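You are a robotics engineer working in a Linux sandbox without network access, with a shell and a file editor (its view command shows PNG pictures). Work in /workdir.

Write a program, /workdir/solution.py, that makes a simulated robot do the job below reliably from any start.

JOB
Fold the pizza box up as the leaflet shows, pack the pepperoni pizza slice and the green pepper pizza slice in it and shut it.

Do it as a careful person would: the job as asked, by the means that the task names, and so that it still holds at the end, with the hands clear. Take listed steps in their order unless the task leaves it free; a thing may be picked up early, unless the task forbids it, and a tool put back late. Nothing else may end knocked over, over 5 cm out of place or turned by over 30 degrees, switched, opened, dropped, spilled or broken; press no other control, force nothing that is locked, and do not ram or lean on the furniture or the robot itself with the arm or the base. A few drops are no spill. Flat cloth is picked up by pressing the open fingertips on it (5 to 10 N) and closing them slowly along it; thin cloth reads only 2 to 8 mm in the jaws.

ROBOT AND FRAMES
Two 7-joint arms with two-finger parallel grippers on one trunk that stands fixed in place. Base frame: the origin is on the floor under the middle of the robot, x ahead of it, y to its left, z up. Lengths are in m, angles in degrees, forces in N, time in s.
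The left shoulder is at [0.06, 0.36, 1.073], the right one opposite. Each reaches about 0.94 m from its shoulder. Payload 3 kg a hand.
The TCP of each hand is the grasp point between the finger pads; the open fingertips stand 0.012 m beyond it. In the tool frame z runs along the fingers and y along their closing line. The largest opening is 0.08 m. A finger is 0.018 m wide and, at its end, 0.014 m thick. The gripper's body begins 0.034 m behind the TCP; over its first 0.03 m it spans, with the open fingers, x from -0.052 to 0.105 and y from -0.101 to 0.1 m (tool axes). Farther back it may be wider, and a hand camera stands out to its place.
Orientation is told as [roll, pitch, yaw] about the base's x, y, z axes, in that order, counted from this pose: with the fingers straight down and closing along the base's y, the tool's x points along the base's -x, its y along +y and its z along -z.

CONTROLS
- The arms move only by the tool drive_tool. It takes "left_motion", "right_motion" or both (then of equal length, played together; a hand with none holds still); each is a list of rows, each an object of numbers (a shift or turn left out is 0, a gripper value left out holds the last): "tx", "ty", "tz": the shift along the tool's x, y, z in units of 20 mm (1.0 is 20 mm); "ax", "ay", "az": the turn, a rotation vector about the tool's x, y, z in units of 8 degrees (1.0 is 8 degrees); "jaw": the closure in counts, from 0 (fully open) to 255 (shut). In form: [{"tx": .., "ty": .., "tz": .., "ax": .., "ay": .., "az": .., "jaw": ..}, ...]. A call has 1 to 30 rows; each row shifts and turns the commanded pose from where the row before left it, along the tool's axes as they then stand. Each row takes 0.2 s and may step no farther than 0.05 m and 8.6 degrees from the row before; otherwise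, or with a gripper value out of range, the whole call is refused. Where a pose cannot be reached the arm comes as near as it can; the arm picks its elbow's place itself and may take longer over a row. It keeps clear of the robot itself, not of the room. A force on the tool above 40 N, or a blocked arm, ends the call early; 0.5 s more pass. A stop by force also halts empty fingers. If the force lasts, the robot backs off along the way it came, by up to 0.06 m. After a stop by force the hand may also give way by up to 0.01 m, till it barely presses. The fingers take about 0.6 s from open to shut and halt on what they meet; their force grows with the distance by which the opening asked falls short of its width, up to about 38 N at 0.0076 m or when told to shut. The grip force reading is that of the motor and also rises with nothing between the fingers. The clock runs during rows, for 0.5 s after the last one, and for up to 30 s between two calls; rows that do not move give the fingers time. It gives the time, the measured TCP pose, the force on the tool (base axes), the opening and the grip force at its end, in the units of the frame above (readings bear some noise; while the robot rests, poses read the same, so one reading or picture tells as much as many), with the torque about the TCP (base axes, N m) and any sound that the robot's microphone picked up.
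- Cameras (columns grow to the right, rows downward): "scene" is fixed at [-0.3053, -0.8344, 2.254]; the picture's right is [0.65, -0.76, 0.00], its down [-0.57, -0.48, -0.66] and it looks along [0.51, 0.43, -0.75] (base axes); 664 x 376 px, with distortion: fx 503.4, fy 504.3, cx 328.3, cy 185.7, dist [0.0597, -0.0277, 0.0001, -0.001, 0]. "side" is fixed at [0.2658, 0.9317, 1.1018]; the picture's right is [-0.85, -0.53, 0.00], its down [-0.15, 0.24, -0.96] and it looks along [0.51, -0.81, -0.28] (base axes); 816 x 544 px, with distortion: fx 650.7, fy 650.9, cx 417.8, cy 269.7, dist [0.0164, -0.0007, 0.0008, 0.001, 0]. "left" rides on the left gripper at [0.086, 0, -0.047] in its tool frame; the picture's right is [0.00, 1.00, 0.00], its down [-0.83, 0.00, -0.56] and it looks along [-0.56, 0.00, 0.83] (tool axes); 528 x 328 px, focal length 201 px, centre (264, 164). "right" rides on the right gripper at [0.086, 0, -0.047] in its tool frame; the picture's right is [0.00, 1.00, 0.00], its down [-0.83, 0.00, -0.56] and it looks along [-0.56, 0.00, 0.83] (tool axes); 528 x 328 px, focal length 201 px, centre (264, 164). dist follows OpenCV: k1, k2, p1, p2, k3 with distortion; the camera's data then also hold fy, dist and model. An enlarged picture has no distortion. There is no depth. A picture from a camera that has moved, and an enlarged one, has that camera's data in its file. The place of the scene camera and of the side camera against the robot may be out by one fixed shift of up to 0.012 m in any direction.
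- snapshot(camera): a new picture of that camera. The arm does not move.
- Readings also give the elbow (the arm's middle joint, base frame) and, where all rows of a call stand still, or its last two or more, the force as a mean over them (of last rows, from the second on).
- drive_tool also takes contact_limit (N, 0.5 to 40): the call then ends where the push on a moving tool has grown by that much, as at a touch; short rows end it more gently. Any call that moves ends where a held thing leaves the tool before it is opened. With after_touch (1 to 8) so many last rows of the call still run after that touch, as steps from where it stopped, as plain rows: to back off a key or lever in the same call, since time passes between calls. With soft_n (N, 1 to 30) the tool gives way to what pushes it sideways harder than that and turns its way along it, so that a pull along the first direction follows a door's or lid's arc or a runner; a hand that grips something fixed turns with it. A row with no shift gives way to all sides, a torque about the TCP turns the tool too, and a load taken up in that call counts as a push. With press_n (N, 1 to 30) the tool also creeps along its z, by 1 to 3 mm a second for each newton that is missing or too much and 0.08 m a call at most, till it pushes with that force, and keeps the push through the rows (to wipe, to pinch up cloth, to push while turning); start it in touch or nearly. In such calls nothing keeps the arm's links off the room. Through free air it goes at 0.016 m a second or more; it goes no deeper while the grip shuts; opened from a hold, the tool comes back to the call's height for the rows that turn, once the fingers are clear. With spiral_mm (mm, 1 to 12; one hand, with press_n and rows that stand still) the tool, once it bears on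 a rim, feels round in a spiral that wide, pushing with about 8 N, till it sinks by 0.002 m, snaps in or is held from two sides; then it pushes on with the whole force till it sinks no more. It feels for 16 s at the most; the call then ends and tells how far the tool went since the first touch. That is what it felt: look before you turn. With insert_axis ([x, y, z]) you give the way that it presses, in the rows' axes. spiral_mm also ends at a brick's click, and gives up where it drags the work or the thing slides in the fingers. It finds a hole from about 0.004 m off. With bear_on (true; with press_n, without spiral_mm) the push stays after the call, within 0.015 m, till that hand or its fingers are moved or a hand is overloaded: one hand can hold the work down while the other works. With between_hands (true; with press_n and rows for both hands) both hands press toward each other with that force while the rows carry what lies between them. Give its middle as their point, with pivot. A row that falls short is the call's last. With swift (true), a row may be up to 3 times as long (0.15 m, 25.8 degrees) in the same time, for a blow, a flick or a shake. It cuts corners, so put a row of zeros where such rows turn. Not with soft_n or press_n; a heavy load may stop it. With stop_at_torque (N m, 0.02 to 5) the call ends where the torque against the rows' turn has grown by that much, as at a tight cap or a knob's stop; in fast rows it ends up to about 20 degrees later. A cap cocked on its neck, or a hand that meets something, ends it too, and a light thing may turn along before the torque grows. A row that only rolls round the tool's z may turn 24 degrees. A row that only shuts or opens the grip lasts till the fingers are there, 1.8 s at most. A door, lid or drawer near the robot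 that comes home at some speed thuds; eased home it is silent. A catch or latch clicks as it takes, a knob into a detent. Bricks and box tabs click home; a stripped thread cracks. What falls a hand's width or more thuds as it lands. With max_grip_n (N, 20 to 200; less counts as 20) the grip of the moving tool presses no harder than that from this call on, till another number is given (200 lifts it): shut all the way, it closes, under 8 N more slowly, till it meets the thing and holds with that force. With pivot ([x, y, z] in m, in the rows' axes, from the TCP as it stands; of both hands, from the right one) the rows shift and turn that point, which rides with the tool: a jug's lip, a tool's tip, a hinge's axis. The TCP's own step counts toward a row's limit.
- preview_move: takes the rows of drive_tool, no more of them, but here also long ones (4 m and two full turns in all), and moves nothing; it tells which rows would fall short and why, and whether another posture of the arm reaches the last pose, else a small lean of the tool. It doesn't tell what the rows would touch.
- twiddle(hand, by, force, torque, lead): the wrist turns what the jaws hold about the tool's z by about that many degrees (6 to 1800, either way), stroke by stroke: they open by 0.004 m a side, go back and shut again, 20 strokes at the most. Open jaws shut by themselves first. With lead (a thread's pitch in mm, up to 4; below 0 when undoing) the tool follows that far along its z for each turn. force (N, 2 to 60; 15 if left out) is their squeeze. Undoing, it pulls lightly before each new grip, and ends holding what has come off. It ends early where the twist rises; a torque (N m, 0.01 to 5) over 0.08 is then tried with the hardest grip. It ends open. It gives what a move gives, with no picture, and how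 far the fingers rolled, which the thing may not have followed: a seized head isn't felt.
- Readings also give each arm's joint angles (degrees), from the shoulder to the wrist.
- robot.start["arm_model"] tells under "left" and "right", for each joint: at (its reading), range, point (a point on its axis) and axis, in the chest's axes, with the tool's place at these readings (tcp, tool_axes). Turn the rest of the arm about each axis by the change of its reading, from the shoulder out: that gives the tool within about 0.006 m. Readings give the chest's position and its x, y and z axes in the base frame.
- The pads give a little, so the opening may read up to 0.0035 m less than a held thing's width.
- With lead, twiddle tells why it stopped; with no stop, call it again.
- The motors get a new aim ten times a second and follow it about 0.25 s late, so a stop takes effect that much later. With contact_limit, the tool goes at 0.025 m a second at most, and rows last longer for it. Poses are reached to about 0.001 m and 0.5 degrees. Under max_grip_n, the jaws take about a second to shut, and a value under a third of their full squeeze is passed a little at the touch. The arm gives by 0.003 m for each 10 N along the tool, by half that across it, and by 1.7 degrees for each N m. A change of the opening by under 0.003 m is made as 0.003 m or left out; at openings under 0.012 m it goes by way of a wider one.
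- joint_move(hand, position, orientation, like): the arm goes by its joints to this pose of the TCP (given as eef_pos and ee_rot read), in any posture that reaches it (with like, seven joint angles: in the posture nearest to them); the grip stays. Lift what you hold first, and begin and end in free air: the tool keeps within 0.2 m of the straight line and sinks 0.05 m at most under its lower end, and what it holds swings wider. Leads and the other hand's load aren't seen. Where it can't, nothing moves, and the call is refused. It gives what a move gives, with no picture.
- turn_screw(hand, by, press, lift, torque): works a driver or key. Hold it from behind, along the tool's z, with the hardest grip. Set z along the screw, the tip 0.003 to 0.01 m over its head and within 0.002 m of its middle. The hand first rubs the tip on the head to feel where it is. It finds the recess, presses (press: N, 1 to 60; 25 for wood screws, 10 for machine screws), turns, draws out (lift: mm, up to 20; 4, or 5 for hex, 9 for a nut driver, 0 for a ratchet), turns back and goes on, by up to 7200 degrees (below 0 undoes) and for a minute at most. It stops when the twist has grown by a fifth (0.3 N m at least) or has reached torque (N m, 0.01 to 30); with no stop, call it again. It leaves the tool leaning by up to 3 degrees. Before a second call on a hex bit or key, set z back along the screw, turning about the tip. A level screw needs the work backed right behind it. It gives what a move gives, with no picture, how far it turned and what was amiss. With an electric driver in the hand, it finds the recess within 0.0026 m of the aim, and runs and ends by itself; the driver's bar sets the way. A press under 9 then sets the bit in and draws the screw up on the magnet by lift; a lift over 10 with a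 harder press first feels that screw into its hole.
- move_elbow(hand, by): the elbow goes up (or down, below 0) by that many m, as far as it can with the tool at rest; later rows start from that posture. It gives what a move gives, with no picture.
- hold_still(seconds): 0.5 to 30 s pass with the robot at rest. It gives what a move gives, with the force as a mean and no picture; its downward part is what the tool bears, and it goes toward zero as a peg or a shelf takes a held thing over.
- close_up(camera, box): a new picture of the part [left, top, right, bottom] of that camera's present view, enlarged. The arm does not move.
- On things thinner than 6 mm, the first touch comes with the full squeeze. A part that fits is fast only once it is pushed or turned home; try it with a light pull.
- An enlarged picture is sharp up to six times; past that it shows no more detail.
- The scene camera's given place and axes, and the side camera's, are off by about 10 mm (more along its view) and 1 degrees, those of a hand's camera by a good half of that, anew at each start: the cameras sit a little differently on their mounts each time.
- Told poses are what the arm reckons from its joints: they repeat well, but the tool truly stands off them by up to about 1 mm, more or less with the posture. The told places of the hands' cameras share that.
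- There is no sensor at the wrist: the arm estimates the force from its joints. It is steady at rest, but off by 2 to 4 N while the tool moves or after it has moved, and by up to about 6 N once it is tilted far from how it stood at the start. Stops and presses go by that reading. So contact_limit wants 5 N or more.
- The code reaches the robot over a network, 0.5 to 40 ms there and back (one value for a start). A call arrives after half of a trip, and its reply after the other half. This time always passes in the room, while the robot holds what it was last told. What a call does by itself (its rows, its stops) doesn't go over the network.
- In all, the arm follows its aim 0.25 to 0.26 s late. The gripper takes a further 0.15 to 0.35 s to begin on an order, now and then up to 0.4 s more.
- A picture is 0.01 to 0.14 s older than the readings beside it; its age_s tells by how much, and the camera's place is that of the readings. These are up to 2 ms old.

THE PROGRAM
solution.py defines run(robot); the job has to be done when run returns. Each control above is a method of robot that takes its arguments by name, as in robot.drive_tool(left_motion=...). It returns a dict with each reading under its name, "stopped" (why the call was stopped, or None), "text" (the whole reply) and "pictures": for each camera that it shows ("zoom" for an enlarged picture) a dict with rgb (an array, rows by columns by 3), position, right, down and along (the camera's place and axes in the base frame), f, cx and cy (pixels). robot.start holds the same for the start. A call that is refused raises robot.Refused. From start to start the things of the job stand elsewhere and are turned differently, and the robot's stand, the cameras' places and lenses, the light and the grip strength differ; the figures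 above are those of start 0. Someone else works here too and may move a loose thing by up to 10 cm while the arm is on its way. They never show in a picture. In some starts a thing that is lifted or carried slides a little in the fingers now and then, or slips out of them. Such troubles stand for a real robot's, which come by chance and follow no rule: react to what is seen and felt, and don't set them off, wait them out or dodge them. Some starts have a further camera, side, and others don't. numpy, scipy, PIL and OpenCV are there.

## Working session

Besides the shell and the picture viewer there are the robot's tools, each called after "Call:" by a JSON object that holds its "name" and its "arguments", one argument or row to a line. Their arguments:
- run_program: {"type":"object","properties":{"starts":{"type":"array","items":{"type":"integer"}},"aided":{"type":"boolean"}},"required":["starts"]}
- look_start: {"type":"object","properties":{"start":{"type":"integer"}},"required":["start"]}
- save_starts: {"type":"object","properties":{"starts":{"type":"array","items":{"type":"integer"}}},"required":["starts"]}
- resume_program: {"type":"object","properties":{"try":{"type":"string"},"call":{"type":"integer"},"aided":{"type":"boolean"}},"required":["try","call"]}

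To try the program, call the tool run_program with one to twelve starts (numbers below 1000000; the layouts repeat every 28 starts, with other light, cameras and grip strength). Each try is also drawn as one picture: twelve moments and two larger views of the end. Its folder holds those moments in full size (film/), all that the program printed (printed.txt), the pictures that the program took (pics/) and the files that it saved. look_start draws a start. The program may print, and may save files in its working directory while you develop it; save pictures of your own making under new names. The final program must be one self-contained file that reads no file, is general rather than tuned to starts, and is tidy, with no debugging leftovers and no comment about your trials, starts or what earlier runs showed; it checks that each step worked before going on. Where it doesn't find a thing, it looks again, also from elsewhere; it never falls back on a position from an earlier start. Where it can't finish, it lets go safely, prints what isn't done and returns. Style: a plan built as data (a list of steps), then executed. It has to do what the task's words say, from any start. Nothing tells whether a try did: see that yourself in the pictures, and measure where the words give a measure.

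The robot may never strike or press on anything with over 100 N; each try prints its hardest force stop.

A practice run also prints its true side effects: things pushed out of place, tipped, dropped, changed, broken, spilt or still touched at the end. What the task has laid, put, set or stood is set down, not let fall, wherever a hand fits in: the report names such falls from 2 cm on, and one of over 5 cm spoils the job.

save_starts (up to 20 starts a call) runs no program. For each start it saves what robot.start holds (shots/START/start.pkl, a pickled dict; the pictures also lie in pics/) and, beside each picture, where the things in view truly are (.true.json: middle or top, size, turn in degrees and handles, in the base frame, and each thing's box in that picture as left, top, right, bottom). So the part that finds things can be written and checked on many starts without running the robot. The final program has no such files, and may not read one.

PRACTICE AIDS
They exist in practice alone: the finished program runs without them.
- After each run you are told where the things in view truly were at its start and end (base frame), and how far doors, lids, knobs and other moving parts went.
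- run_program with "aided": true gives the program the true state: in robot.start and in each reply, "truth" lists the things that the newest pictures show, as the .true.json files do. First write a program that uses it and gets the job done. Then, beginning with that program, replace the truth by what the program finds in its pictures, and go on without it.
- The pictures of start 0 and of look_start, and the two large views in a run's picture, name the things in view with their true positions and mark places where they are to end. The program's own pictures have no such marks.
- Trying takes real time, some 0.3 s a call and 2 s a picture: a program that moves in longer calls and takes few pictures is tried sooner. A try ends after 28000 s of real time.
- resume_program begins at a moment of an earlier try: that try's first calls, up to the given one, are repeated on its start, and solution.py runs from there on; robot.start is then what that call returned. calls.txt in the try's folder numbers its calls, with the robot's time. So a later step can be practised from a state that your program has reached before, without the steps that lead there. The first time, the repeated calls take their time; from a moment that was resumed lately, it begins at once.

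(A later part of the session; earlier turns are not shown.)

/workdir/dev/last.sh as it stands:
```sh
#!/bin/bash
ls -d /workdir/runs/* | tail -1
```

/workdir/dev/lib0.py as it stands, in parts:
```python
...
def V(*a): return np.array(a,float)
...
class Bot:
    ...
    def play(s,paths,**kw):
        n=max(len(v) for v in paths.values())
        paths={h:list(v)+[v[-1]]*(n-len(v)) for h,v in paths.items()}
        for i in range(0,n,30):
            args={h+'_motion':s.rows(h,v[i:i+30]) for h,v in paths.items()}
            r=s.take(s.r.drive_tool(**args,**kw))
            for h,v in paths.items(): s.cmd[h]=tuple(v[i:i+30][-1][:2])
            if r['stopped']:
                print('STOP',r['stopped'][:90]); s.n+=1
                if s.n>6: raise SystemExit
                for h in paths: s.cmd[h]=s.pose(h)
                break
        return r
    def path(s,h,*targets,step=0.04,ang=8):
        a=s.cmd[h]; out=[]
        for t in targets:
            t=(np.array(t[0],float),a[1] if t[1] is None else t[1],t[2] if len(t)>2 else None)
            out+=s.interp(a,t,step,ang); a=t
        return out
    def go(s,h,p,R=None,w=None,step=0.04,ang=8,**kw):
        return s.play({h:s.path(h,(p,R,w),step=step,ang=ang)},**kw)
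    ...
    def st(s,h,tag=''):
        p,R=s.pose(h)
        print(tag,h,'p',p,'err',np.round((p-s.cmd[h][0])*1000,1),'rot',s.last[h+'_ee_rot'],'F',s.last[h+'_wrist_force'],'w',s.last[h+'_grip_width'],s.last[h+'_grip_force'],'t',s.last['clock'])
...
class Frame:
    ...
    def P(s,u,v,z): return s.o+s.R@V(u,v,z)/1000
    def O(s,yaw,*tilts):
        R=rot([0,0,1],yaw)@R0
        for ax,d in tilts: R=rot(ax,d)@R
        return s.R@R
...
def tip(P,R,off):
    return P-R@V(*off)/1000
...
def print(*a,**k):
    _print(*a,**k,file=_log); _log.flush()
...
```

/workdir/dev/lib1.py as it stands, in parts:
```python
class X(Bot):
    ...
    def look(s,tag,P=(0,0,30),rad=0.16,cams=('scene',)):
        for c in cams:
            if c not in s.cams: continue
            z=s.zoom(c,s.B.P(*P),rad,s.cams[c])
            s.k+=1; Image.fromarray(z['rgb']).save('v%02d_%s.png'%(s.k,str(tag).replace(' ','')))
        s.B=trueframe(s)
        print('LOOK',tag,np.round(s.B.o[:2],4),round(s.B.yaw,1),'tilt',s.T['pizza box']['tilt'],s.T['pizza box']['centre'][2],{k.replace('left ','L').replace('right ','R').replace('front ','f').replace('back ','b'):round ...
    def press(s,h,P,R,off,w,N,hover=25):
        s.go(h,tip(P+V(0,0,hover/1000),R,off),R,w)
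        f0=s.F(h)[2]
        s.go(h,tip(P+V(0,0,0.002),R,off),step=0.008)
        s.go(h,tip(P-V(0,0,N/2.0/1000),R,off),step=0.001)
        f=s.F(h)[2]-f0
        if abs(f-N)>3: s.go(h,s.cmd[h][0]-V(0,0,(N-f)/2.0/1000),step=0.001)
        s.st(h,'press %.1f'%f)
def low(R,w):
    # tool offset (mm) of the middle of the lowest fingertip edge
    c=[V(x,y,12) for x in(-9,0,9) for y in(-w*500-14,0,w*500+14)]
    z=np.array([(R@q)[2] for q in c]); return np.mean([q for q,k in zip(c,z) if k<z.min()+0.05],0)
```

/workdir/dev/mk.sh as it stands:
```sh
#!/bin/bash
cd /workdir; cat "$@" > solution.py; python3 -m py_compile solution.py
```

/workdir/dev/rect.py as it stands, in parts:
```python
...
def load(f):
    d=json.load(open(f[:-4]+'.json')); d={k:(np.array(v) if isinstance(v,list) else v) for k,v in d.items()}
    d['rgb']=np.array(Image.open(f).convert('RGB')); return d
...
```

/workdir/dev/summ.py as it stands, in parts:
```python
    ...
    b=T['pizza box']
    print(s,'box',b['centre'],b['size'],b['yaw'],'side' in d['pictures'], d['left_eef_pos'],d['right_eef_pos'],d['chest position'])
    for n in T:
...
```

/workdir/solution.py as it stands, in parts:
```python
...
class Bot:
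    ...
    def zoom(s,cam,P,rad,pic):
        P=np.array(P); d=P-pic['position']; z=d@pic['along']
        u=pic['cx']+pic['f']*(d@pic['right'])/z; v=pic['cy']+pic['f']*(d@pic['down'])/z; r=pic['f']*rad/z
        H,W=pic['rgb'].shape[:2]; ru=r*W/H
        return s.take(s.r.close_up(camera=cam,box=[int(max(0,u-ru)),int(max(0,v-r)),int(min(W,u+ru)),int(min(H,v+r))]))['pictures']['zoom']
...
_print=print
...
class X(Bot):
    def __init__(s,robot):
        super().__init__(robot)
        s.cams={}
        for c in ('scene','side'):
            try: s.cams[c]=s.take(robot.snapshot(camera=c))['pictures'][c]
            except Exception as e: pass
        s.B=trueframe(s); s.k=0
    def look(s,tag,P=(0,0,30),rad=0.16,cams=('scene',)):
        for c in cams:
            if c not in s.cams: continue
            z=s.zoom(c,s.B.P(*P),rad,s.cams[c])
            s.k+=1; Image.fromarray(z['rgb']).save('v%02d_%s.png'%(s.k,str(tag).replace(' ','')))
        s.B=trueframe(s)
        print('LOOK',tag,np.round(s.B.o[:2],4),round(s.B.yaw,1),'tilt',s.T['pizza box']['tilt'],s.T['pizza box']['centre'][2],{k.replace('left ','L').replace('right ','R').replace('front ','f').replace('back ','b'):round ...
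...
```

Call:
{"name": "run_program", "arguments": {
  "starts": [1],
  "aided": true
}}

```text
start 1: the program ran to its end; ended at 77 s after 49 calls; force stops 0; side effects: none; picture: runs/021_start1/film.png
truly, at the start (base frame, m): pizza box middle [0.642, 0.087, 0.741], turned -3.0 degrees; pepperoni pizza slice middle [0.618, -0.292, 0.761], turned -115.0 degrees; pizza box inside top [0.642, 0.088, 0.743], turned -3.0 degrees; green pepper pizza slice middle [0.759, -0.367, 0.761], turned -120.0 degrees; pizza box left back ear middle [0.532, 0.212, 0.741], turned to 0.0 degrees (shut 90.0, open 0.0); pizza box back wall middle [0.648, 0.207, 0.741], turned to -0.0 degrees (shut 90.0, open 0.0); pizza box left side middle [0.526, 0.092, 0.741], turned to 0.0 degrees (shut 90.0, open 0.0); pizza box left lid wing middle [0.548, 0.331, 0.741], turned to 0.0 degrees (shut 90.0, open 0.0); pizza box lid middle [0.653, 0.323, 0.741], turned to 0.0 degrees (shut 90.0, open 0.0); pizza box right back ear middle [0.763, 0.201, 0.741], turned to 0.0 degrees (shut 90.0, open 0.0); pizza box right side middle [0.757, 0.081, 0.741], turned to 0.0 degrees (shut 90.0, open 0.0); pizza box left front ear middle [0.521, -0.03, 0.741], turned to -0.0 degrees (shut 90.0, open 0.0); serving board middle [0.688, -0.329, 0.746], turned -118.0 degrees; pizza box front wall middle [0.636, -0.034, 0.741], turned to -0.0 degrees (shut 90.0, open 0.0); pizza box wall top middle [0.635, -0.061, 0.741], turned to -0.0 degrees (shut 90.0, open 0.0); pizza box right lid wing middle [0.759, 0.321, 0.741], turned to 0.0 degrees (shut 90.0, open 0.0)
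truly, at the end (base frame, m): pizza box middle [0.642, 0.087, 0.741], turned -3.0 degrees; pepperoni pizza slice middle [0.618, -0.292, 0.761], turned -115.0 degrees; pizza box inside top [0.642, 0.088, 0.743], turned -3.0 degrees; green pepper pizza slice middle [0.759, -0.367, 0.761], turned -120.0 degrees; pizza box front wall middle [0.636, -0.034, 0.741], turned to -0.0 degrees (shut 90.0, open 0.0); pizza box right lid wing middle [0.759, 0.321, 0.741], turned to 0.0 degrees (shut 90.0, open 0.0); pizza box wall top middle [0.635, -0.061, 0.741], turned to -0.0 degrees (shut 90.0, open 0.0); pizza box inner wall middle [0.633, -0.088, 0.741], turned to 0.0 degrees (shut 90.0, open 0.0); pizza box left front ear middle [0.521, -0.03, 0.741], turned to -0.0 degrees (shut 90.0, open 0.0); pizza box left side middle [0.526, 0.092, 0.741], turned to 0.0 degrees (shut 90.0, open 0.0); pizza box right front ear middle [0.751, -0.041, 0.741], turned to -0.0 degrees (shut 90.0, open 0.0); pizza box right back ear middle [0.763, 0.201, 0.741], turned to 0.0 degrees (shut 90.0, open 0.0); pizza box right side middle [0.757, 0.081, 0.741], turned to 0.0 degrees (shut 90.0, open 0.0); pizza box lid middle [0.653, 0.323, 0.741], turned to 0.0 degrees (shut 90.0, open 0.0); box leaflet middle [0.976, 0.227, 0.873], turned -82.0 degrees; pizza box lid flap middle [0.659, 0.433, 0.741], turned to 0.0 degrees (shut 90.0, open 0.0)
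truly, parts that move: pizza box left back ear turns from 90 (shut) to 0 (open) degrees: 0 at the start, 0 to 0 on the way, 0 at the end; pizza box back wall turns from 90 (shut) to 0 (open) degrees: -0 at the start, -0 to -0 on the way, -0 at the end; pizza box left side turns from 90 (shut) to 0 (open) degrees: 0 at the start, 0 to 0 on the way, 0 at the end; pizza box left lid wing turns from 90 (shut) to 0 (open) degrees: 0 at the start, 0 to 0 on the way, 0 at the end; pizza box lid turns from 90 (shut) to 0 (open) degrees: 0 at the start, 0 to 0 on the way, 0 at the end; pizza box right back ear turns from 90 (shut) to 0 (open) degrees: 0 at the start, 0 to 0 on the way, 0 at the end; pizza box right side turns from 90 (shut) to 0 (open) degrees: 0 at the start, 0 to 0 on the way, 0 at the end; pizza box left front ear turns from 90 (shut) to 0 (open) degrees: -0 at the start, -0 to -0 on the way, -0 at the end
```

```bash
cd /workdir; cat $(dev/last.sh)/log.txt | cut -c1-700
```

```text
par e 0.001 left hand would fall short: row 21, 22, 23, 24, 25, 26, 27, 28, 29 (row 21: the arm would meet the other arm; short by 0.01 m and 0.0 degrees; no clear posture reaches the last pose from here)
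['stopped', 'text', 'left hand would fall short', 'truth', 'pictures']
   rows [[0.0, 290.0, 0.0], [0.0, 279.0, 0.0]]
clock: 12.4
left_eef_pos: [0.6211, 0.0981, 0.7997]
left_ee_rot: [-0.1, -0.3, -89.8]
left_wrist_force: [1.0, 9.0, -1.7]
left_torque: [-0.37, -0.01, 0.09]
left_grip_width: 0.0101
left_grip_force: 0.1
left_joint angles: [-7.7, 42.2, 33.6, 109.2, -35.4, 39.3, -42.5]
left_elbow: [0.3268, 0.3501, 1.261]
left hand out of reach, approached as far as the arm can: row 21 (row 21: the arm would meet the other arm; short by 0.01 m and 0.0 degrees)
right_eef_pos: [0.6211, -0.0047, 0.801]
right_ee_rot: [-0.1, -0.8, 90.0]
right_wrist_force: [-0.1, -7.0, 0.8]
right_torque: [0.26, 0.13, 0.08]
right_grip_width:
None [ 1.1 98.1 -0.3]
par camin e 0.005 left hand would fall short: row 11, 12, 13, 14, 15, 16, 17, 18, 19, 20, 21, 22, 23, 24, 25, 26, 27, 28, 29 (row 11: the arm would meet the other arm; short by 0.01 m and 0.0 degrees; no clear posture reaches the last pose from here)
   rows [[0.0, 290.0, 0.0], [0.0, 279.0, 0.0]]
end e 0.004 left hand would fall short: row 20, 21, 22, 23, 24, 25, 26, 27, 28, 29 (row 20: the arm would meet the other arm; short by 0.01 m and 0.0 degrees; no clear posture reaches the last pose from here)
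   rows [[0.0, 290.0, 0.0], [0.0, 279.0, 0.0]]
T e 0.005 left hand would fall short: row 21, 22, 23, 24, 25, 26, 27, 28, 29 (row 21: the arm would meet the other arm; short by 0.01 m and 0.0 degrees; no clear posture reaches the last pose from here)
   rows [[0.0, 290.0, 0.0], [0.0, 279.0, 0.0]]
par20 e 0.004 every row is in reach
   rows [[0.0, 290.0, 0.0], [0.0, 279.0, 0.0]]
par high e 0.004 left hand would fall short: row 21, 22, 23, 24, 25, 26, 27, 28, 29 (row 21: the arm would meet the other arm; short by 0.01 m and 0.0 degrees; no clear posture reaches the last pose from here)
   rows [[0.0, 290.0, 60.0], [0.0, 279.0, 60.0]]
side e 0.004 left hand would fall short: row 1, 2, 3, 4, 5, 6, 7, 8, 9, 10, 11, 12, 13, 14, 15, 16, 17, 18, 19, 20, 21, 22, 23, 24 (row 1: the arm would meet the other arm; short by 0.006 m and 0.0 degrees; no clear posture reaches the last pose from here)
   rows [[-240.0, 0.0, 0.0], [-229.0, 0.0, 0.0]]
side far e 0.004 left hand would fall short: row 12, 13, 14, 15, 16, 17, 18, 19, 20, 21, 22, 23, 24 (row 12: the arm would meet the other arm; short by 0.01 m and 0.0 degrees; no clear posture reaches the last pose from here)
   rows [[192.0, 144.0, 0.0], [183.0, 137.0, 0.0]]
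```

```bash
cd /workdir; python3 - <<'E'
s=open('dev/lib0.py').read()
s=s.replace("""            if r['stopped']:
""","""            if 'out of reach' in r['text']:
                print('SHORT',[l for l in r['text'].split('\\n') if 'out of reach' in l]); raise SystemExit
            if r['stopped']:
""")
open('dev/lib0.py','w').write(s)
E
cat > dev/e7.py <<'E'
def run(robot):
    b=X(robot); B=b.B
    Rr=B.O(-90,(U,35))
    b.play({'left':b.path('left',(B.P(-100,250,200),B.O(0),0.01)),'right':b.path('right',(B.P(0,-60,150),Rr,0.03))})
    for s in(-1,1):
      for name,yaw,d,off,w,pen in (('xface',0 if s<0 else -180,0,(-9,0,12),0.02,9),('outer',-90,2,(0,-19*s,12),0.01,11),('xface',0 if s<0 else -180,-3,(-9,0,12),0.02,13)):
        B=b.B
        Rr=B.O(-90,(U,35))
        b.press('right',B.P(-s*45,-5,3),Rr,low(Rr,0.03),0.03,23)
        b.look('hold'); B=b.B
        v=10
        Rl=B.O(yaw,(W,s*d))
        b.go('left',tip(B.P(s*170,200,120),Rl,off),Rl,w)
        b.go('left',tip(B.P(s*150,v,40),Rl,off),Rl,w)
        b.go('left',tip(B.P(s*146,v,5),Rl,off),step=0.02); b.st('left')
        z0=-1.5
        b.go('left',tip(B.P(s*146,v,z0),Rl,off),step=0.001); b.st('left')
        b.go('left',tip(B.P(s*(139.5-pen),v,z0),Rl,off),step=0.0015); b.st('left'); b.st('right')
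        L=48-pen
        b.play({'left':[(tip(B.P(s*(91.5+L*np.cos(t)+3*t),v,z0+48*np.sin(t)),Rl,off),Rl) for t in np.radians([4,10,18,28,38,48])]}); b.st('left')
        b.look('up'+name)
        b.go('left',b.cmd['left'][0]+V(s*0.03,0,0.01))
        b.go('left',b.cmd['left'][0]+V(0,0.15,0.07))
        b.go('right',b.cmd['right'][0]+V(0,0,0.03))
        b.look('rel')
        if b.T['left side' if s<0 else 'right side']['now']>5: break
      b.go('left',B.P(-s*150,250,150))
E
dev/mk.sh dev/lib0.py dev/lib1.py dev/e7.py
```

```text
(no output)
```

Call:
{"name": "run_program", "arguments": {
  "starts": [1],
  "aided": true
}}

```text
start 1: the program ran to its end; ended at 66 s after 44 calls; force stops 1, the hardest at 40 N; side effects: pizza box is still touched; picture: runs/022_start1/film.png
truly, at the start (base frame, m): pizza box middle [0.642, 0.087, 0.741], turned -3.0 degrees; pepperoni pizza slice middle [0.618, -0.292, 0.761], turned -115.0 degrees; pizza box inside top [0.642, 0.088, 0.743], turned -3.0 degrees; green pepper pizza slice middle [0.759, -0.367, 0.761], turned -120.0 degrees; pizza box left back ear middle [0.532, 0.212, 0.741], turned to 0.0 degrees (shut 90.0, open 0.0); pizza box back wall middle [0.648, 0.207, 0.741], turned to -0.0 degrees (shut 90.0, open 0.0); pizza box left side middle [0.526, 0.092, 0.741], turned to 0.0 degrees (shut 90.0, open 0.0); pizza box left lid wing middle [0.548, 0.331, 0.741], turned to 0.0 degrees (shut 90.0, open 0.0); pizza box lid middle [0.653, 0.323, 0.741], turned to 0.0 degrees (shut 90.0, open 0.0); pizza box right back ear middle [0.763, 0.201, 0.741], turned to 0.0 degrees (shut 90.0, open 0.0); pizza box right side middle [0.757, 0.081, 0.741], turned to 0.0 degrees (shut 90.0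, open 0.0); pizza box left front ear middle [0.521, -0.03, 0.741], turned to -0.0 degrees (shut 90.0, open 0.0); serving board middle [0.688, -0.329, 0.746], turned -118.0 degrees; pizza box front wall middle [0.636, -0.034, 0.741], turned to -0.0 degrees (shut 90.0, open 0.0); pizza box wall top middle [0.635, -0.061, 0.741], turned to -0.0 degrees (shut 90.0, open 0.0); pizza box right lid wing middle [0.759, 0.321, 0.741], turned to 0.0 degrees (shut 90.0, open 0.0)
truly, at the end (base frame, m): pizza box middle [0.655, 0.086, 0.741], turned -3.0 degrees; pepperoni pizza slice middle [0.618, -0.292, 0.761], turned -115.0 degrees; pizza box inside top [0.655, 0.088, 0.743], turned -3.0 degrees; green pepper pizza slice middle [0.759, -0.367, 0.761], turned -120.0 degrees; pizza box right side middle [0.771, 0.08, 0.742], turned to 0.1 degrees (shut 90.0, open 0.0); pizza box left side middle [0.54, 0.093, 0.746], turned to 9.7 degrees (shut 90.0, open 0.0); pizza box front wall middle [0.648, -0.034, 0.742], turned to 0.1 degrees (shut 90.0, open 0.0); pizza box right back ear middle [0.777, 0.2, 0.742], turned to 0.1 degrees (shut 90.0, open 0.0); pizza box back wall middle [0.662, 0.207, 0.741], turned to 0.1 degrees (shut 90.0, open 0.0); pizza box left front ear middle [0.533, -0.029, 0.746], turned to 0.0 degrees (shut 90.0, open 0.0); pizza box right front ear middle [0.764, -0.043, 0.742], turned to 0.0 degrees (shut 90.0, open 0.0); pizza box left back ear middle [0.547, 0.213, 0.746], turned to 0.1 degrees (shut 90.0, open 0.0); pizza box wall top middle [0.647, -0.062, 0.742], turned to 0.0 degrees (shut 90.0, open 0.0); pizza box inner wall middle [0.645, -0.089, 0.742], turned to 0.0 degrees (shut 90.0, open 0.0); box leaflet middle [0.976, 0.227, 0.873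], turned -82.0 degrees; pizza box right lid wing middle [0.775, 0.319, 0.742], turned to 0.0 degrees (shut 90.0, open 0.0)
truly, parts that move: pizza box left back ear turns from 90 (shut) to 0 (open) degrees: 0 at the start, 0 to 0.1 on the way, 0.1 at the end; pizza box back wall turns from 90 (shut) to 0 (open) degrees: -0 at the start, -0 to 0.1 on the way, 0.1 at the end; pizza box left side turns from 90 (shut) to 0 (open) degrees: 0 at the start, 0 to 9.7 on the way, 9.7 at the end; pizza box left lid wing turns from 90 (shut) to 0 (open) degrees: 0 at the start, 0 to 0 on the way, 0 at the end; pizza box lid turns from 90 (shut) to 0 (open) degrees: 0 at the start, -0.1 to 0 on the way, 0 at the end; pizza box right back ear turns from 90 (shut) to 0 (open) degrees: 0 at the start, 0 to 0.1 on the way, 0.1 at the end; pizza box right side turns from 90 (shut) to 0 (open) degrees: 0 at the start, 0 to 0.1 on the way, 0.1 at the end; pizza box left front ear turns from 90 (shut) to 0 (open) degrees: -0 at the start, -0 to -0 on the way, 0 at the end
```

```bash
cd /workdir; cat $(dev/last.sh)/log.txt | cut -c1-200
```

```text
press 17.7 right p [0.6865 0.0799 0.7567] err [-0.2  0.1 12.9] rot [0.1, 35.2, -92.8] F [-6.9, -2.7, 21.9] w 0.03 0.1 t 10.3
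LOOK hold [0.642  0.0866] -2.9 tilt 0 0.741 {} FL [ 0.  -0.1  0.4] FR [-6.9 -2.7 21.9]
 left p [0.4885 0.1048 0.7578] err [0.8 0.4 0.8] rot [0.0, -0.2, -3.0] F [-0.7, -1.0, 0.4] w 0.0203 0.2 t 14.9
 left p [0.4884 0.1041 0.7515] err [ 0.7 -0.3  1. ] rot [0.0, -0.3, -3.0] F [1.1, -1.8, 2.8] w 0.0203 0.1 t 17.6
STOP stopped in row 11 (left hand): the force on the tool passed its limit at 40 N (the reading
 left p [0.4979 0.1046 0.7518] err [0. 0. 0.] rot [0.0, 0.2, -3.0] F [2.0, 2.4, 10.1] w 0.0203 0.1 t 20.3
 right p [0.6898 0.0794 0.7571] err [ 3.1 -0.4 13.3] rot [0.2, 35.3, -92.8] F [0.7, 0.7, 0.0] w 0.0304 0.0 t 20.3
 left p [0.513  0.1031 0.7855] err [-0.6 -0.  -0.7] rot [0.0, 0.2, -3.1] F [-0.4, 0.5, 0.4] w 0.0203 0.1 t 22.1
LOOK upxface [0.6496 0.0866] -2.7 tilt 0 0.741 {} FL [-0.4  0.5  0.4] FR [0.4 0.8 1.2]
LOOK rel [0.6492 0.0866] -2.9 tilt 0 0.742 {} FL [-0.3 -1.  -0.2] FR [ 2.8  0.5 -1.2]
press 1.9 right p [0.6972 0.0798 0.757 ] err [ 3.3 -0.  21.1] rot [0.3, 35.5, -92.8] F [-2.6, 0.4, 16.4] w 0.0304 1.1 t 34.1
LOOK hold [0.6494 0.0866] -2.7 tilt 0 0.741 {} FL [-0.1 -1.  -0.2] FR [-2.6  0.4 16.4]
 left p [0.4838 0.1036 0.7566] err [-0.9 -0.9  0.3] rot [1.9, 0.0, -92.7] F [0.3, -1.1, 1.0] w 0.0101 0.1 t 39.8
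 left p [0.4844 0.1032 0.7523] err [-0.3 -1.3  2.5] rot [2.0, 0.0, -92.7] F [-0.3, 0.2, 4.1] w 0.0101 0.3 t 41.7
 left p [0.4977 0.1021 0.7521] err [-4.4 -1.6  2.3] rot [1.1, 0.0, -92.8] F [-13.7, 1.1, 10.8] w 0.0097 0.0 t 44.6
 right p [0.7003 0.0788 0.757 ] err [ 6.4 -1.  21.1] rot [0.6, 35.5, -92.7] F [5.3, 2.0, 13.1] w 0.0293 0.1 t 44.6
 left p [0.5117 0.1022 0.7857] err [-0.2 -1.   0.2] rot [2.0, -0.1, -92.7] F [0.5, -0.2, -0.8] w 0.0101 0.1 t 46.3
LOOK upouter [0.6564 0.0862] -3.2 tilt 0 0.741 {'Lside': 10} FL [ 0.5 -0.2 -0.8] FR [ 5.4  1.9 13.6]
LOOK rel [0.6548 0.086 ] -3.2 tilt 0 0.742 {'Lside': 10} FL [-0.4 -0.8 -0.9] FR [ 2.2  1.4 -0.3]
press 0.9 right p [0.6128 0.0827 0.757 ] err [ 3.2 -1.3 21.6] rot [0.2, 35.3, -93.0] F [-5.7, -1.1, 21.2] w 0.0304 0.2 t 60.4
LOOK hold [0.655 0.086] -3.4 tilt 0 0.741 {'Lside': 10} FL [-0.3 -1.6  0.6] FR [-5.7 -1.1 21.2]
SHORT ['left hand out of reach, approached as far as the arm can: row 1 (row 1: the arm would meet the other arm; short by 0.005 m and 0.0 degrees)']
```

View /workdir/runs/022_start1/film.png

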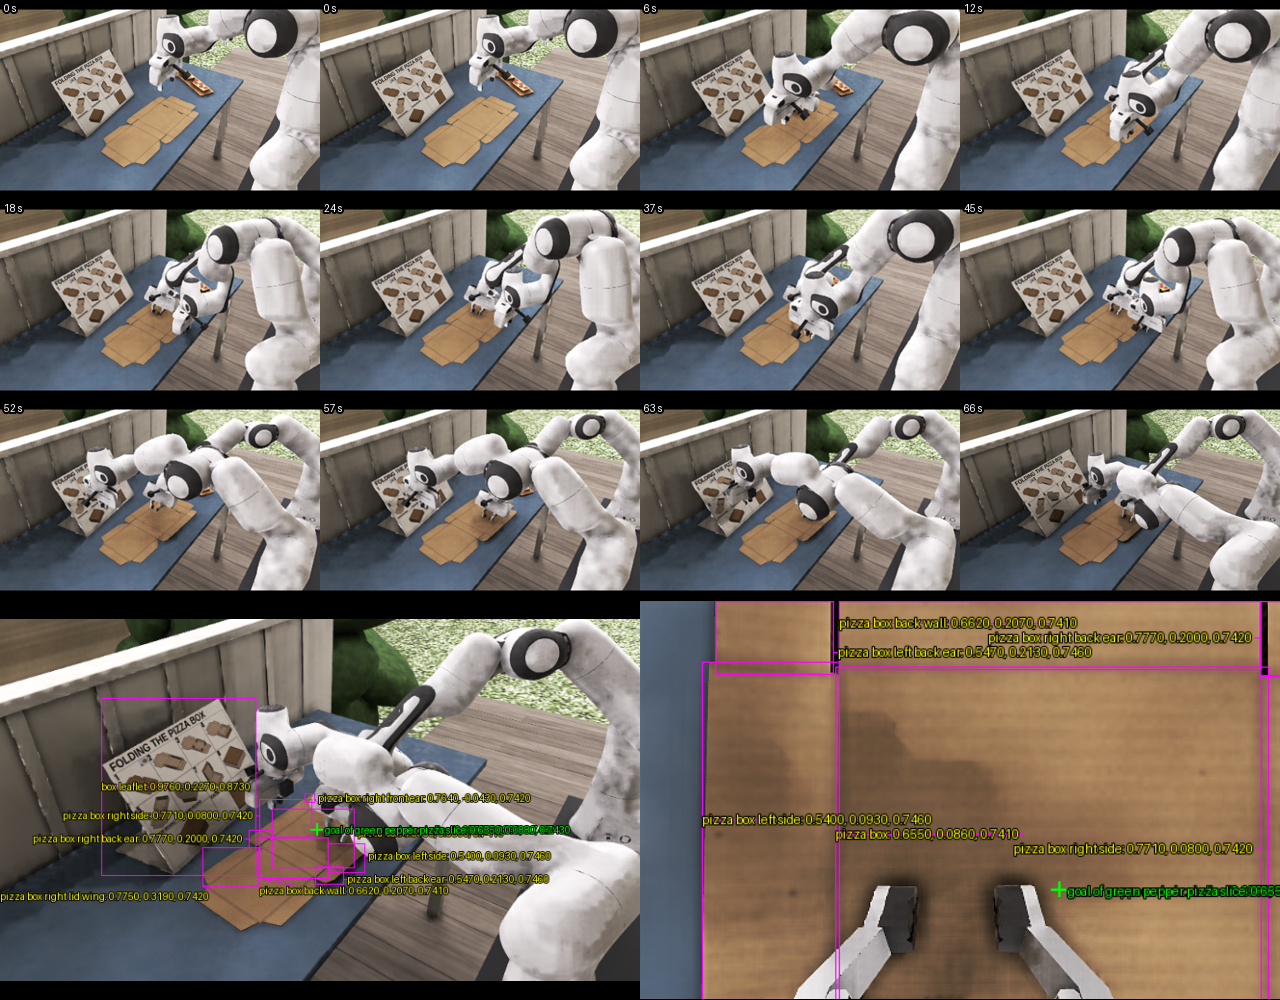

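```bash
cd /workdir; tail -12 runs/022_start1/calls.txt | cut -c1-400; grep -n "passed" -r runs/022_start1/calls.txt | cut -c1-400
```

```text
33 48.7 s drive_tool
34 49.4 s drive_tool
35 49.4 s close_up
36 51.9 s drive_tool
37 53.0 s drive_tool
38 54.1 s drive_tool
39 57.4 s drive_tool
40 60.4 s drive_tool
41 60.4 s close_up
42 63.4 s drive_tool
43 65.3 s drive_tool
44 66.1 s drive_tool
```

```bash
mkdir -p /workdir/src; cd /workdir; cat > src/a_base.py <<'E'
import cv2
import numpy as np
from scipy.optimize import least_squares
from scipy.spatial.transform import Rotation

# Lengths are in millimetres and angles in degrees, except in calls to the robot.
HANDS = ("left", "right")
U, V, Z = np.eye(3)
DOWN = np.diag([-1.0, 1.0, -1.0])


class Trouble(Exception):
    """A step could not be done."""


def vec(*xyz):
    return np.array(xyz, float)


def turn(axis, angle):
    return Rotation.from_rotvec(np.asarray(axis, float) * np.radians(angle)).as_matrix()


def cos(angle):
    return np.cos(np.radians(angle))


def sin(angle):
    return np.sin(np.radians(angle))


def wrap(angle):
    return (angle + 180.0) % 360.0 - 180.0


class Pose:
    """A place and orientation of the TCP, and the opening of the jaws (None keeps it)."""

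    def __init__(self, p, R, gap=None):
        self.p, self.R, self.gap = np.array(p, float), R, gap

    def shifted(self, by, gap=None):
        return Pose(self.p + by, self.R, self.gap if gap is None else gap)

    def towards(self, other, step, angle):
        """Poses in even steps along the straight way to another pose."""
        rv = Rotation.from_matrix(self.R.T @ other.R).as_rotvec()
        n = int(np.ceil(max(np.linalg.norm(other.p - self.p) / step, np.degrees(np.linalg.norm(rv)) / angle, 1)))
        return [Pose(self.p + (other.p - self.p) * k / n, self.R @ Rotation.from_rotvec(rv * k / n).as_matrix(), other.gap)
                for k in range(1, n + 1)]


class Arm:
    """Kinematics of one arm, used to choose postures with the elbow up and out."""

    def __init__(self, model, chest, chest_axes, outward):
        A = np.array(chest_axes, float).T
        self.at = np.array(model["at"], float)
        self.range = np.array(model["range"], float)
        self.points = 1000 * (np.array(model["point"]) @ A.T + chest)
        self.axes = np.array(model["axis"]) @ A.T
        self.axes /= np.linalg.norm(self.axes, axis=1)[:, None]
        self.tcp = 1000 * (A @ model["tcp"] + chest)
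        self.tool = Rotation.from_matrix(A @ np.array(model["tool_axes"]).T).as_matrix()
        self.outward = outward

    def forward(self, q):
        """The joints' points and axes, and the tool's place and orientation."""
        turns = Rotation.from_rotvec(self.axes * np.radians(q - self.at)[:, None]).as_matrix()
        R, t, points, axes = np.eye(3), np.zeros(3), [], []
        for step, point, axis in zip(turns, self.points, self.axes):
            points.append(R @ point + t)
            axes.append(R @ axis)
            R, t = R @ step, t + R @ (point - step @ point)
        return np.array(points), np.array(axes), R @ self.tcp + t, R @ self.tool

    def posture(self, pose, swivel=15.0):
        """Joint angles for a pose, and by how much they miss it."""
        def misfit(q):
            points, _, p, R = self.forward(q)
            reach, upper = points[4] - points[0], points[3] - points[0]
            side = np.cross(Z, reach) * self.outward
            side /= np.linalg.norm(side)
            up = np.cross(reach, side) * self.outward / np.linalg.norm(reach)
            swing = np.degrees(np.arctan2(upper @ side, upper @ up))
            twist = np.degrees(Rotation.from_matrix(R @ pose.R.T).as_rotvec())
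            return np.r_[p - pose.p, 2 * twist, 0.02 * (swing - swivel), 0.002 * q[[0, 2, 4]]]

        low, high = self.range[:, 0] + 4, self.range[:, 1] - 4
        best = None
        for roll in (-45.0, -150.0, 60.0):
            fit = least_squares(misfit, vec(0, 15, 0, 110, 0, 55, roll), bounds=(low, high), x_scale=30.0, max_nfev=60)
            if best is None or fit.cost < best.cost:
                best = fit
            if best.cost < 0.1:
                break
        return best.x, np.linalg.norm(best.fun[:6])


class Rig:
    """The two arms: keeps what they were told and what they last read."""

    def __init__(self, robot):
        self.robot = robot
        self.read = robot.start
        chest, axes = np.array(self.read["chest position"]), self.read["chest axes"]
        self.arms = {h: Arm(self.read["arm_model"][h], chest, axes, 1 if h == "left" else -1) for h in HANDS}
        self.aim = {h: self.pose(h) for h in HANDS}

    def call(self, name, **args):
        reply = getattr(self.robot, name)(**args)
        if "left_eef_pos" in reply:
            self.read = reply
        return reply

    def pose(self, hand):
        R = Rotation.from_euler("xyz", self.read[hand + "_ee_rot"], degrees=True).as_matrix() @ DOWN
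        return Pose(1000 * np.array(self.read[hand + "_eef_pos"]), R)

    def force(self, hand):
        return np.array(self.read[hand + "_wrist_force"], float)

    def gap(self, hand):
        return 1000 * self.read[hand + "_grip_width"]

    def rows(self, hand, poses):
        last, rows = self.aim[hand], []
        for pose in poses:
            shift = last.R.T @ (pose.p - last.p) / 20
            twist = np.degrees(Rotation.from_matrix(last.R.T @ pose.R).as_rotvec()) / 8
            row = {k: round(float(x), 5) for k, x in zip(("tx", "ty", "tz", "ax", "ay", "az"), (*shift, *twist))}
            if pose.gap is not None:
                row["jaw"] = float(np.clip(255 * (1 - pose.gap / 80), 0, 255))
            rows.append(row)
            last = pose
        return rows

    def line(self, hand, poses, step=40.0, angle=8.0):
        """The rows' poses from the hand's present aim through the given poses."""
        out = [self.aim[hand]]
        for pose in poses:
            out += out[-1].towards(pose, step, angle)
        return out[1:]

    def play(self, paths, **options):
        """Plays one path of poses for each given hand. False if it was cut short."""
        n = max(map(len, paths.values()))
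        paths = {h: path + [path[-1]] * (n - len(path)) for h, path in paths.items()}
        for i in range(0, n, 30):
            parts = {h: path[i:i + 30] for h, path in paths.items()}
            reply = self.call("drive_tool", **{h + "_motion": self.rows(h, part) for h, part in parts.items()}, **options)
            if reply["stopped"]:
                self.aim = {h: self.pose(h) for h in HANDS}
                return False
            if "out of reach" in reply["text"]:
                self.aim.update({h: self.pose(h) for h in paths})
                return False
            self.aim.update({h: part[-1] for h, part in parts.items()})
        return True

    def move(self, hand, *poses, step=40.0, angle=8.0, **options):
        return self.play({hand: self.line(hand, poses, step, angle)}, **options)

    def shift(self, hand, by, gap=None, step=40.0, **options):
        return self.move(hand, self.aim[hand].shifted(by, gap), step=step, **options)

    def travel(self, hand, pose, swivel=15.0):
        """Goes through free air to a pose, ending in a posture with the elbow up and out."""
        q, miss = self.arms[hand].posture(pose, swivel)
        angles = Rotation.from_matrix(pose.R @ DOWN).as_euler("xyz", degrees=True)
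        try:
            self.call("joint_move", hand=hand, position=(pose.p / 1000).tolist(), orientation=angles.tolist(), like=q.tolist())
        except self.robot.Refused:
            return self.move(hand, pose)
        self.aim[hand] = Pose(pose.p, pose.R)
        return pose.gap is None or self.move(hand, pose)

    def settle(self, hand, pose, axes=(1, 1, 1)):
        """Moves the aim so that the hand's reading comes to a pose along the chosen base axes."""
        error = (pose.p - self.pose(hand).p) * axes
        return np.linalg.norm(error) < 0.25 or self.shift(hand, error, step=2.0)


class Frame:
    """Axes on the table: u across the box and away from the robot, v toward its lid, z up."""

    def __init__(self, origin, yaw, mirror=1):
        self.origin, self.yaw, self.mirror = np.array(origin, float), yaw, mirror
        self.axes = turn(Z, yaw) @ np.diag([1.0, mirror, 1.0])

    def point(self, u, v, z):
        return self.origin + self.axes @ vec(u, v, z)

    def way(self, u, v, z):
        return self.axes @ vec(u, v, z)

    def local(self, p):
        return (np.asarray(p) - self.origin) @ self.axes

    def pose(self, at, R, spot=(0, 0, 12), gap=None):
        """The pose that brings a spot of the tool to a point, with the orientation R in these axes."""
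        return Pose(self.point(*(vec(*at) - R @ vec(*spot))), self.axes @ R @ np.diag([1.0, self.mirror, 1.0]), gap)


def grip(yaw, *leans):
    """Fingers down, turned about z and then leant about further axes. At yaw 0 the jaws close along v."""
    R = turn(Z, yaw) @ DOWN
    for axis, angle in leans:
        R = turn(axis, angle) @ R
    return R


def lowest(R, gap):
    """The middle of the fingertips' lowest corner, edge or face, in tool axes."""
    corners = np.array([(x, y, 12) for x in (-9, 9) for y in (-gap / 2 - 14, gap / 2 + 14)], float)
    height = corners @ R[2]
    return corners[height < height.min() + 0.05].mean(axis=0)
E
python3 - <<'E'
import pickle
d=pickle.load(open('/workdir/shots/1/start.pkl','rb'))
open('/workdir/dev/armmodel.txt','w').write('ARM_MODEL='+repr(d['arm_model'])+'\n')
E
cat > dev/hooks.py <<'E'

# ---------------- dev only ----------------
import pickle, sys, time
from PIL import Image
_log=open('log.txt','w'); _print=print
def print(*a,**k):
    _print(*a,**k,file=_log); _log.flush()
np.set_printoptions(suppress=True,linewidth=220,precision=1)
def _seg(a,b,n=8): return a+(b-a)*np.linspace(0,1,n)[:,None]
HB=[((-9,9),(-54,54),(-5,12)),((-24,24),(-101,101),(-60,-34)),((-31,31),(-103,103),(-108,-60)),((-53,-28),(-18,18),(-80,-43)),((75,108),(-17,17),(-81,-48))]
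def _boxpts(bx,d=12):
    g=[np.linspace(a,b,max(2,int((b-a)/d)+1)) for a,b in bx]
    return np.stack(np.meshgrid(*g),-1).reshape(-1,3)
HP=np.vstack([_boxpts(b) for b in HB[1:]])
def spheres(arm,q):
    P,A,p,R=arm.forward(np.array(q,float)); z=R[:,2]
    S=[np.c_[_seg(P[0],P[2]),[65]*8],np.c_[_seg(P[2],P[3],3),[68]*3],np.c_[_seg(P[3],P[4],10),[58]*10],np.c_[_seg(P[4],p-210*z,3),[55]*3],np.c_[_seg(p-250*z,p-150*z,4),[52]*4]]
    return np.vstack(S),p,R
def boxdist(pts,p,R,gap):
    L=(pts-p)@R; out=[]
    for i,b in enumerate(HB):
        b=np.array(b,float)
        if i==0: b[1]=(-gap/2-24,gap/2+24); b[2]=(-34,12)
        d=np.maximum(b[:,0]-L,L-b[:,1]); out.append(np.linalg.norm(np.maximum(d,0),axis=1)+np.minimum(d.max(1),0))
    return np.min(out,0)
def clearance(rig):
    S={h:spheres(rig.arms[h],rig.read[h+'_joint angles']) for h in HANDS}
    a,b=S['left'][0],S['right'][0]
    arm=(np.linalg.norm(a[:,None,:3]-b[None,:,:3],axis=2)-a[:,3:]-b[:,3]).min()
    hand=1e9
    for h,o in(('left','right'),('right','left')):
        s,p,R=S[h]; s2,p2,R2=S[o]
        hand=min(hand,(boxdist(s2[:,:3],p,R,rig.gap(h))-s2[:,3]).min(),boxdist(HP@R2.T+p2,p,R,rig.gap(h)).min())
    return round(arm),round(hand)
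_Rig=Rig
class Rig(_Rig):
    def __init__(s,robot):
        s.T={}; s.k=0; s.cams={}; s.n=0; s.stops=0; s.rec=[]; s.robot=robot
        st=dict(robot.start)
        s.eat(st)
        if 'left_eef_pos' not in st or 'chest position' not in st: st.update(robot.hold_still(seconds=0.5)); s.n+=1
        st.setdefault('arm_model',ARM_MODEL)
        class P: pass
        p=P(); p.start=st
        _Rig.__init__(s,p); s.robot=robot
    def eat(s,r):
        for t in r.get('truth',[]) or []: s.T[t['name'].replace('pizza box ','')]=t; t['n']=s.n
    def call(s,name,**a):
        try: r=_Rig.call(s,name,**a)
        except s.robot.Refused as e:
            print('REFUSED',name,str(e)[:200]); raise
        s.n+=1; s.eat(r)
        if r.get('stopped'):
            print('STOP',s.n,r['stopped'][:200]); s.stops+=1
            if s.stops>25: raise SystemExit
        for l in r['text'].split('\n'):
            if 'out of reach' in l: print('SHORT',s.n,l[:200])
            if 'sound' in l or 'heard' in l: print('SOUND',s.n,l[:200])
        if name in('drive_tool','joint_move'):
            c=clearance(s)
            if min(c)<6: print('CLEAR',s.n,c)
        return r
    def play(s,paths,**o):
        ok=_Rig.play(s,paths,**o)
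        for h in HANDS:
            if ok: s.rec.append((h,s.read[h+'_joint angles'],s.pose(h).p-s.aim[h].p,Rotation.from_matrix(s.pose(h).R@s.aim[h].R.T).as_rotvec(),s.force(h),s.read[h+'_torque']))
        pickle.dump(s.rec,open('rec.pkl','wb'))
        return ok
    def st(s,h,tag='',B=None):
        B=B or s.B; p=s.pose(h)
        print(' ',s.n,tag,h[0],'tip',B.local(p.p+12*p.R[:,2]),'err',(p.p-s.aim[h].p)@B.axes,'F',s.force(h)@B.axes,'w %.1f %.1f'%(s.gap(h),s.read[h+'_grip_force']),'cl',clearance(s))
    def zoom(s,cam,P,rad):
        if cam not in s.cams or cam in HANDS: s.cams[cam]=s.call('snapshot',camera=cam)['pictures'][cam]
        pic=s.cams[cam]
        d=P/1000-pic['position']; z=d@pic['along']
        u=pic['cx']+pic['f']*(d@pic['right'])/z; v=pic['cy']+pic['f']*(d@pic['down'])/z; r=pic['f']*rad/1000/z
        H,W=pic['rgb'].shape[:2]; ru=r*W/H
        return s.call('close_up',camera=cam,box=[int(max(0,u-ru)),int(max(0,v-r)),int(min(W,u+ru)),int(min(H,v+r))])['pictures']['zoom']
    def save(s,img,tag):
        s.k+=1; Image.fromarray(img).save('v%02d_%s.png'%(s.k,str(tag).replace(' ','')))
    def true(s):
        M={'pizza box':(0,0),'right side':(91.5,0),'left side':(-91.5,0),'front wall':(0,-96.5),'back wall':(0,96.5)}
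        n=max(s.T[k]['n'] for k in M if k in s.T)
        ks=[k for k in M if k in s.T and s.T[k]['n']>=n-1]
        if len(ks)<2: return s.B
        A=np.array([M[k] for k in ks]);Q=1000*np.array([s.T[k].get('pivot',s.T[k]['centre'])[:2] for k in ks]);a=A-A.mean(0);q=Q-Q.mean(0)
        th=np.degrees(np.arctan2((a[:,0]*q[:,1]-a[:,1]*q[:,0]).sum(),(a*q).sum()))
        c=Q.mean(0)-turn(Z,th)[:2,:2]@A.mean(0)
        s.B=Frame((*c,740),th) if abs(th)<90 else Frame((*c,740),wrap(th+180),-1)
        return s.B
    def ang(s,k): return s.T[k]['now']
    def look(s,tag,P=(0,0,30),rad=170,cams=('scene',)):
        if not hasattr(s,'B'):
            s.cams['scene']=s.call('snapshot',camera='scene')['pictures']['scene']; s.true()
        for c in cams:
            if c in HANDS: s.save(s.call('snapshot',camera=c)['pictures'][c]['rgb'],tag+c[0])
            else: s.save(s.zoom(c,s.B.point(*P),rad)['rgb'],tag)
        B=s.true(); b=s.T['pizza box']
        print('LOOK',s.n,tag,B.origin[:2],round(B.yaw,1),'t',b['tilt'],b['centre'][2],' '.join('%s=%d%s'%(k.replace('left ','L').replace('right ','R').replace('front ','f').replace('back ','b').replace(' ',''),round(t['now']),'' if t['n']>=s.n-len(cams) else '?') for k,t in sorted(s.T.items()) if 'now' in t and abs(t['now'])>1.5))
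        return B
E
cat > dev/mk.sh <<'E'
#!/bin/bash
cd /workdir; cat src/a_base.py dev/armmodel.txt dev/hooks.py "$@" > solution.py; python3 -m py_compile solution.py
E
cat > dev/t_ik.py <<'E'
import pickle,time,sys
exec(open('/workdir/src/a_base.py').read())
d=pickle.load(open('/workdir/shots/1/start.pkl','rb'))
class R: start=d
rig=Rig(R)
np.set_printoptions(suppress=True,precision=1,linewidth=200)
for h in HANDS:
    P,A,p,Rm=rig.arms[h].forward(np.array(d[h+'_joint angles'])); print(p,rig.pose(h).p,np.abs(Rm-rig.pose(h).R).max())
B=Frame((642,87,740),-3)
for h,at,R_ in(('left',(150,0,0),grip(-90)),('left',(-150,0,0),grip(-90)),('left',(150,0,0),grip(-180)),('right',(0,0,0),grip(180,(U,20))),('right',(0,0,0),grip(-90,(U,35))),('right',(0,0,0),grip(0,(U,20))),('right',(100,150,0),grip(90,(U,20)))):
    t=time.time(); q,m=rig.arms[h].posture(B.pose(at,R_)); print(h,q,round(m,2),rig.arms[h].forward(q)[0][3],round(time.time()-t,2))
E
python3 dev/t_ik.py
```

```text
[ 572.1  169.1 1020.2] [ 572.   169.1 1019.9] 0.0011890395890869765
[ 519.8 -376.7 1049.1] [ 520.3 -376.6 1049.8] 0.0016550766461560478
left [ 13.4  73.2  15.1  49.2 -16.9  59.2 -66.3] 0.0 [ 371.7  263.7 1087.8] 0.07
left [  3.6  33.9  22.9 131.  -36.8  21.3 -35.1] 0.01 [ 296.8  313.  1293. ] 0.07
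left [  13.4   73.2   15.1   49.3  -16.9   59.2 -156.3] 0.0 [ 371.7  263.7 1087.9] 0.04
right [  20.5   56.3   17.8   88.5    4.9   25.6 -152.1] 0.0 [ 338.2 -229.1 1183. ] 0.07
right [20.  55.9 18.5 90.8 43.3 21.  82.1] 0.0 [ 338.1 -230.9 1185.4] 0.05
right [20.5 56.3 17.8 88.5  4.9 25.6 27.9] 0.0 [ 338.2 -229.1 1183. ] 0.04
right [ 34.5  89.9  16.1  26.8   0.   36.6 -54.2] 45.1 [ 307.5 -162.   994.3] 0.11
```

```bash
cd /workdir; cat > dev/e9.py <<'E'
def run(robot):
    r=Rig(robot); B=r.look('s'); D=[]
    def rec(h): D.append((h,k,r.read[h+'_joint angles'],r.pose(h).p-r.aim[h].p,Rotation.from_matrix(r.pose(h).R@r.aim[h].R.T).as_rotvec(),r.force(h),r.read[h+'_torque']))
    k=0
    for h,L in (('left',[((-120,0),grip(-90,(V,-8))),((120,0),grip(-90,(V,8))),((0,200),grip(-180,(U,-20)))]),('right',[((0,0),grip(180,(U,20))),((-60,-60),grip(90,(U,20))),((60,-120),grip(0))])):
        for at,R in L:
            k+=1; sp=lowest(R,20)
            r.travel(h,B.pose((*at,100),R,sp,20)); print(r.read[h+'_joint angles'],r.arms[h].posture(r.aim[h])[0],r.read['clock'])
            r.move(h,B.pose((*at,12),R,sp)); r.move(h,B.pose((*at,6),R,sp),step=2); rec(h); r.st(h)
            r.move(h,B.pose((*at,-1),R,sp),step=1); rec(h)
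            r.move(h,B.pose((*at,-7),R,sp),step=1); rec(h); r.st(h)
            for d in((3,0,0),(-6,0,0),(3,3,0),(0,-6,0),(0,3,0)):
                r.shift(h,B.way(*d),step=1.5); rec(h); r.st(h)
            if k==4:
                r.travel('left',B.pose((0,330,200),grip(-90))); r.st(h,'after jm')
            r.move(h,B.pose((*at,100),R,sp))
        r.travel(h,B.pose((0,350 if h=='left' else -300,200),grip(0)))
    pickle.dump(D,open('comp.pkl','wb'))
E
dev/mk.sh dev/e9.py
```

```text
(no output)
```

Call:
{"name": "run_program", "arguments": {
  "starts": [1],
  "aided": true
}}

```text
start 1: the program ran to its end; ended at 113 s after 77 calls; force stops 1, the hardest at 40 N; side effects: none; picture: runs/023_start1/film.png
truly, at the start (base frame, m): pizza box middle [0.642, 0.087, 0.741], turned -3.0 degrees; pepperoni pizza slice middle [0.618, -0.292, 0.761], turned -115.0 degrees; pizza box inside top [0.642, 0.088, 0.743], turned -3.0 degrees; green pepper pizza slice middle [0.759, -0.367, 0.761], turned -120.0 degrees; pizza box left back ear middle [0.532, 0.212, 0.741], turned to 0.0 degrees (shut 90.0, open 0.0); pizza box back wall middle [0.648, 0.207, 0.741], turned to -0.0 degrees (shut 90.0, open 0.0); pizza box left side middle [0.526, 0.092, 0.741], turned to 0.0 degrees (shut 90.0, open 0.0); pizza box left lid wing middle [0.548, 0.331, 0.741], turned to 0.0 degrees (shut 90.0, open 0.0); pizza box lid middle [0.653, 0.323, 0.741], turned to 0.0 degrees (shut 90.0, open 0.0); pizza box right back ear middle [0.763, 0.201, 0.741], turned to 0.0 degrees (shut 90.0, open 0.0); pizza box right side middle [0.757, 0.081, 0.741], turned to 0.0 degrees (shut 90.0, open 0.0); pizza box left front ear middle [0.521, -0.03, 0.741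], turned to -0.0 degrees (shut 90.0, open 0.0); serving board middle [0.688, -0.329, 0.746], turned -118.0 degrees; pizza box front wall middle [0.636, -0.034, 0.741], turned to -0.0 degrees (shut 90.0, open 0.0); pizza box wall top middle [0.635, -0.061, 0.741], turned to -0.0 degrees (shut 90.0, open 0.0); pizza box right lid wing middle [0.759, 0.321, 0.741], turned to 0.0 degrees (shut 90.0, open 0.0)
truly, at the end (base frame, m): pizza box middle [0.645, 0.088, 0.742], turned -3.0 degrees; pepperoni pizza slice middle [0.618, -0.292, 0.761], turned -115.0 degrees; pizza box inside top [0.645, 0.089, 0.743], turned -3.0 degrees; green pepper pizza slice middle [0.759, -0.367, 0.761], turned -120.0 degrees; pizza box lid flap middle [0.664, 0.434, 0.742], turned to 0.1 degrees (shut 90.0, open 0.0); pizza box lid middle [0.658, 0.324, 0.741], turned to 0.0 degrees (shut 90.0, open 0.0); serving board middle [0.688, -0.329, 0.746], turned -118.0 degrees; pizza box inner wall middle [0.635, -0.087, 0.742], turned to -0.0 degrees (shut 90.0, open 0.0); pizza box left lid wing middle [0.553, 0.333, 0.742], turned to 0.3 degrees (shut 90.0, open 0.0); pizza box right lid wing middle [0.764, 0.321, 0.742], turned to 0.2 degrees (shut 90.0, open 0.0); pizza box wall top middle [0.637, -0.06, 0.742], turned to 0.3 degrees (shut 90.0, open 0.0); pizza box front wall middle [0.638, -0.033, 0.742], turned to -0.0 degrees (shut 90.0, open 0.0); pizza box back wall middle [0.652, 0.208, 0.742], turned to -0.1 degrees (shut 90.0, open 0.0); pizza box left front ear middle [0.523, -0.028, 0.742], turned to 0.1 degrees (shut 90.0, open 0.0); pizza box right front ear middle [0.754, -0.041, 0.742], turned to 0.1 degrees (shut 90.0, open 0.0); pizza box left back ear middle [0.536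, 0.214, 0.742], turned to 0.2 degrees (shut 90.0, open 0.0)
truly, parts that move: pizza box left back ear turns from 90 (shut) to 0 (open) degrees: 0 at the start, 0 to 0.2 on the way, 0.2 at the end; pizza box back wall turns from 90 (shut) to 0 (open) degrees: -0 at the start, -0.1 to -0 on the way, -0.1 at the end; pizza box left side turns from 90 (shut) to 0 (open) degrees: 0 at the start, -0.1 to 0 on the way, 0 at the end; pizza box left lid wing turns from 90 (shut) to 0 (open) degrees: 0 at the start, 0 to 0.3 on the way, 0.3 at the end; pizza box lid turns from 90 (shut) to 0 (open) degrees: 0 at the start, 0 to 0.1 on the way, 0 at the end; pizza box right back ear turns from 90 (shut) to 0 (open) degrees: 0 at the start, 0 to 0.2 on the way, 0.2 at the end; pizza box right side turns from 90 (shut) to 0 (open) degrees: 0 at the start, -0.1 to 0.1 on the way, 0.1 at the end; pizza box left front ear turns from 90 (shut) to 0 (open) degrees: -0 at the start, -0 to 0.1 on the way, 0.1 at the end
```

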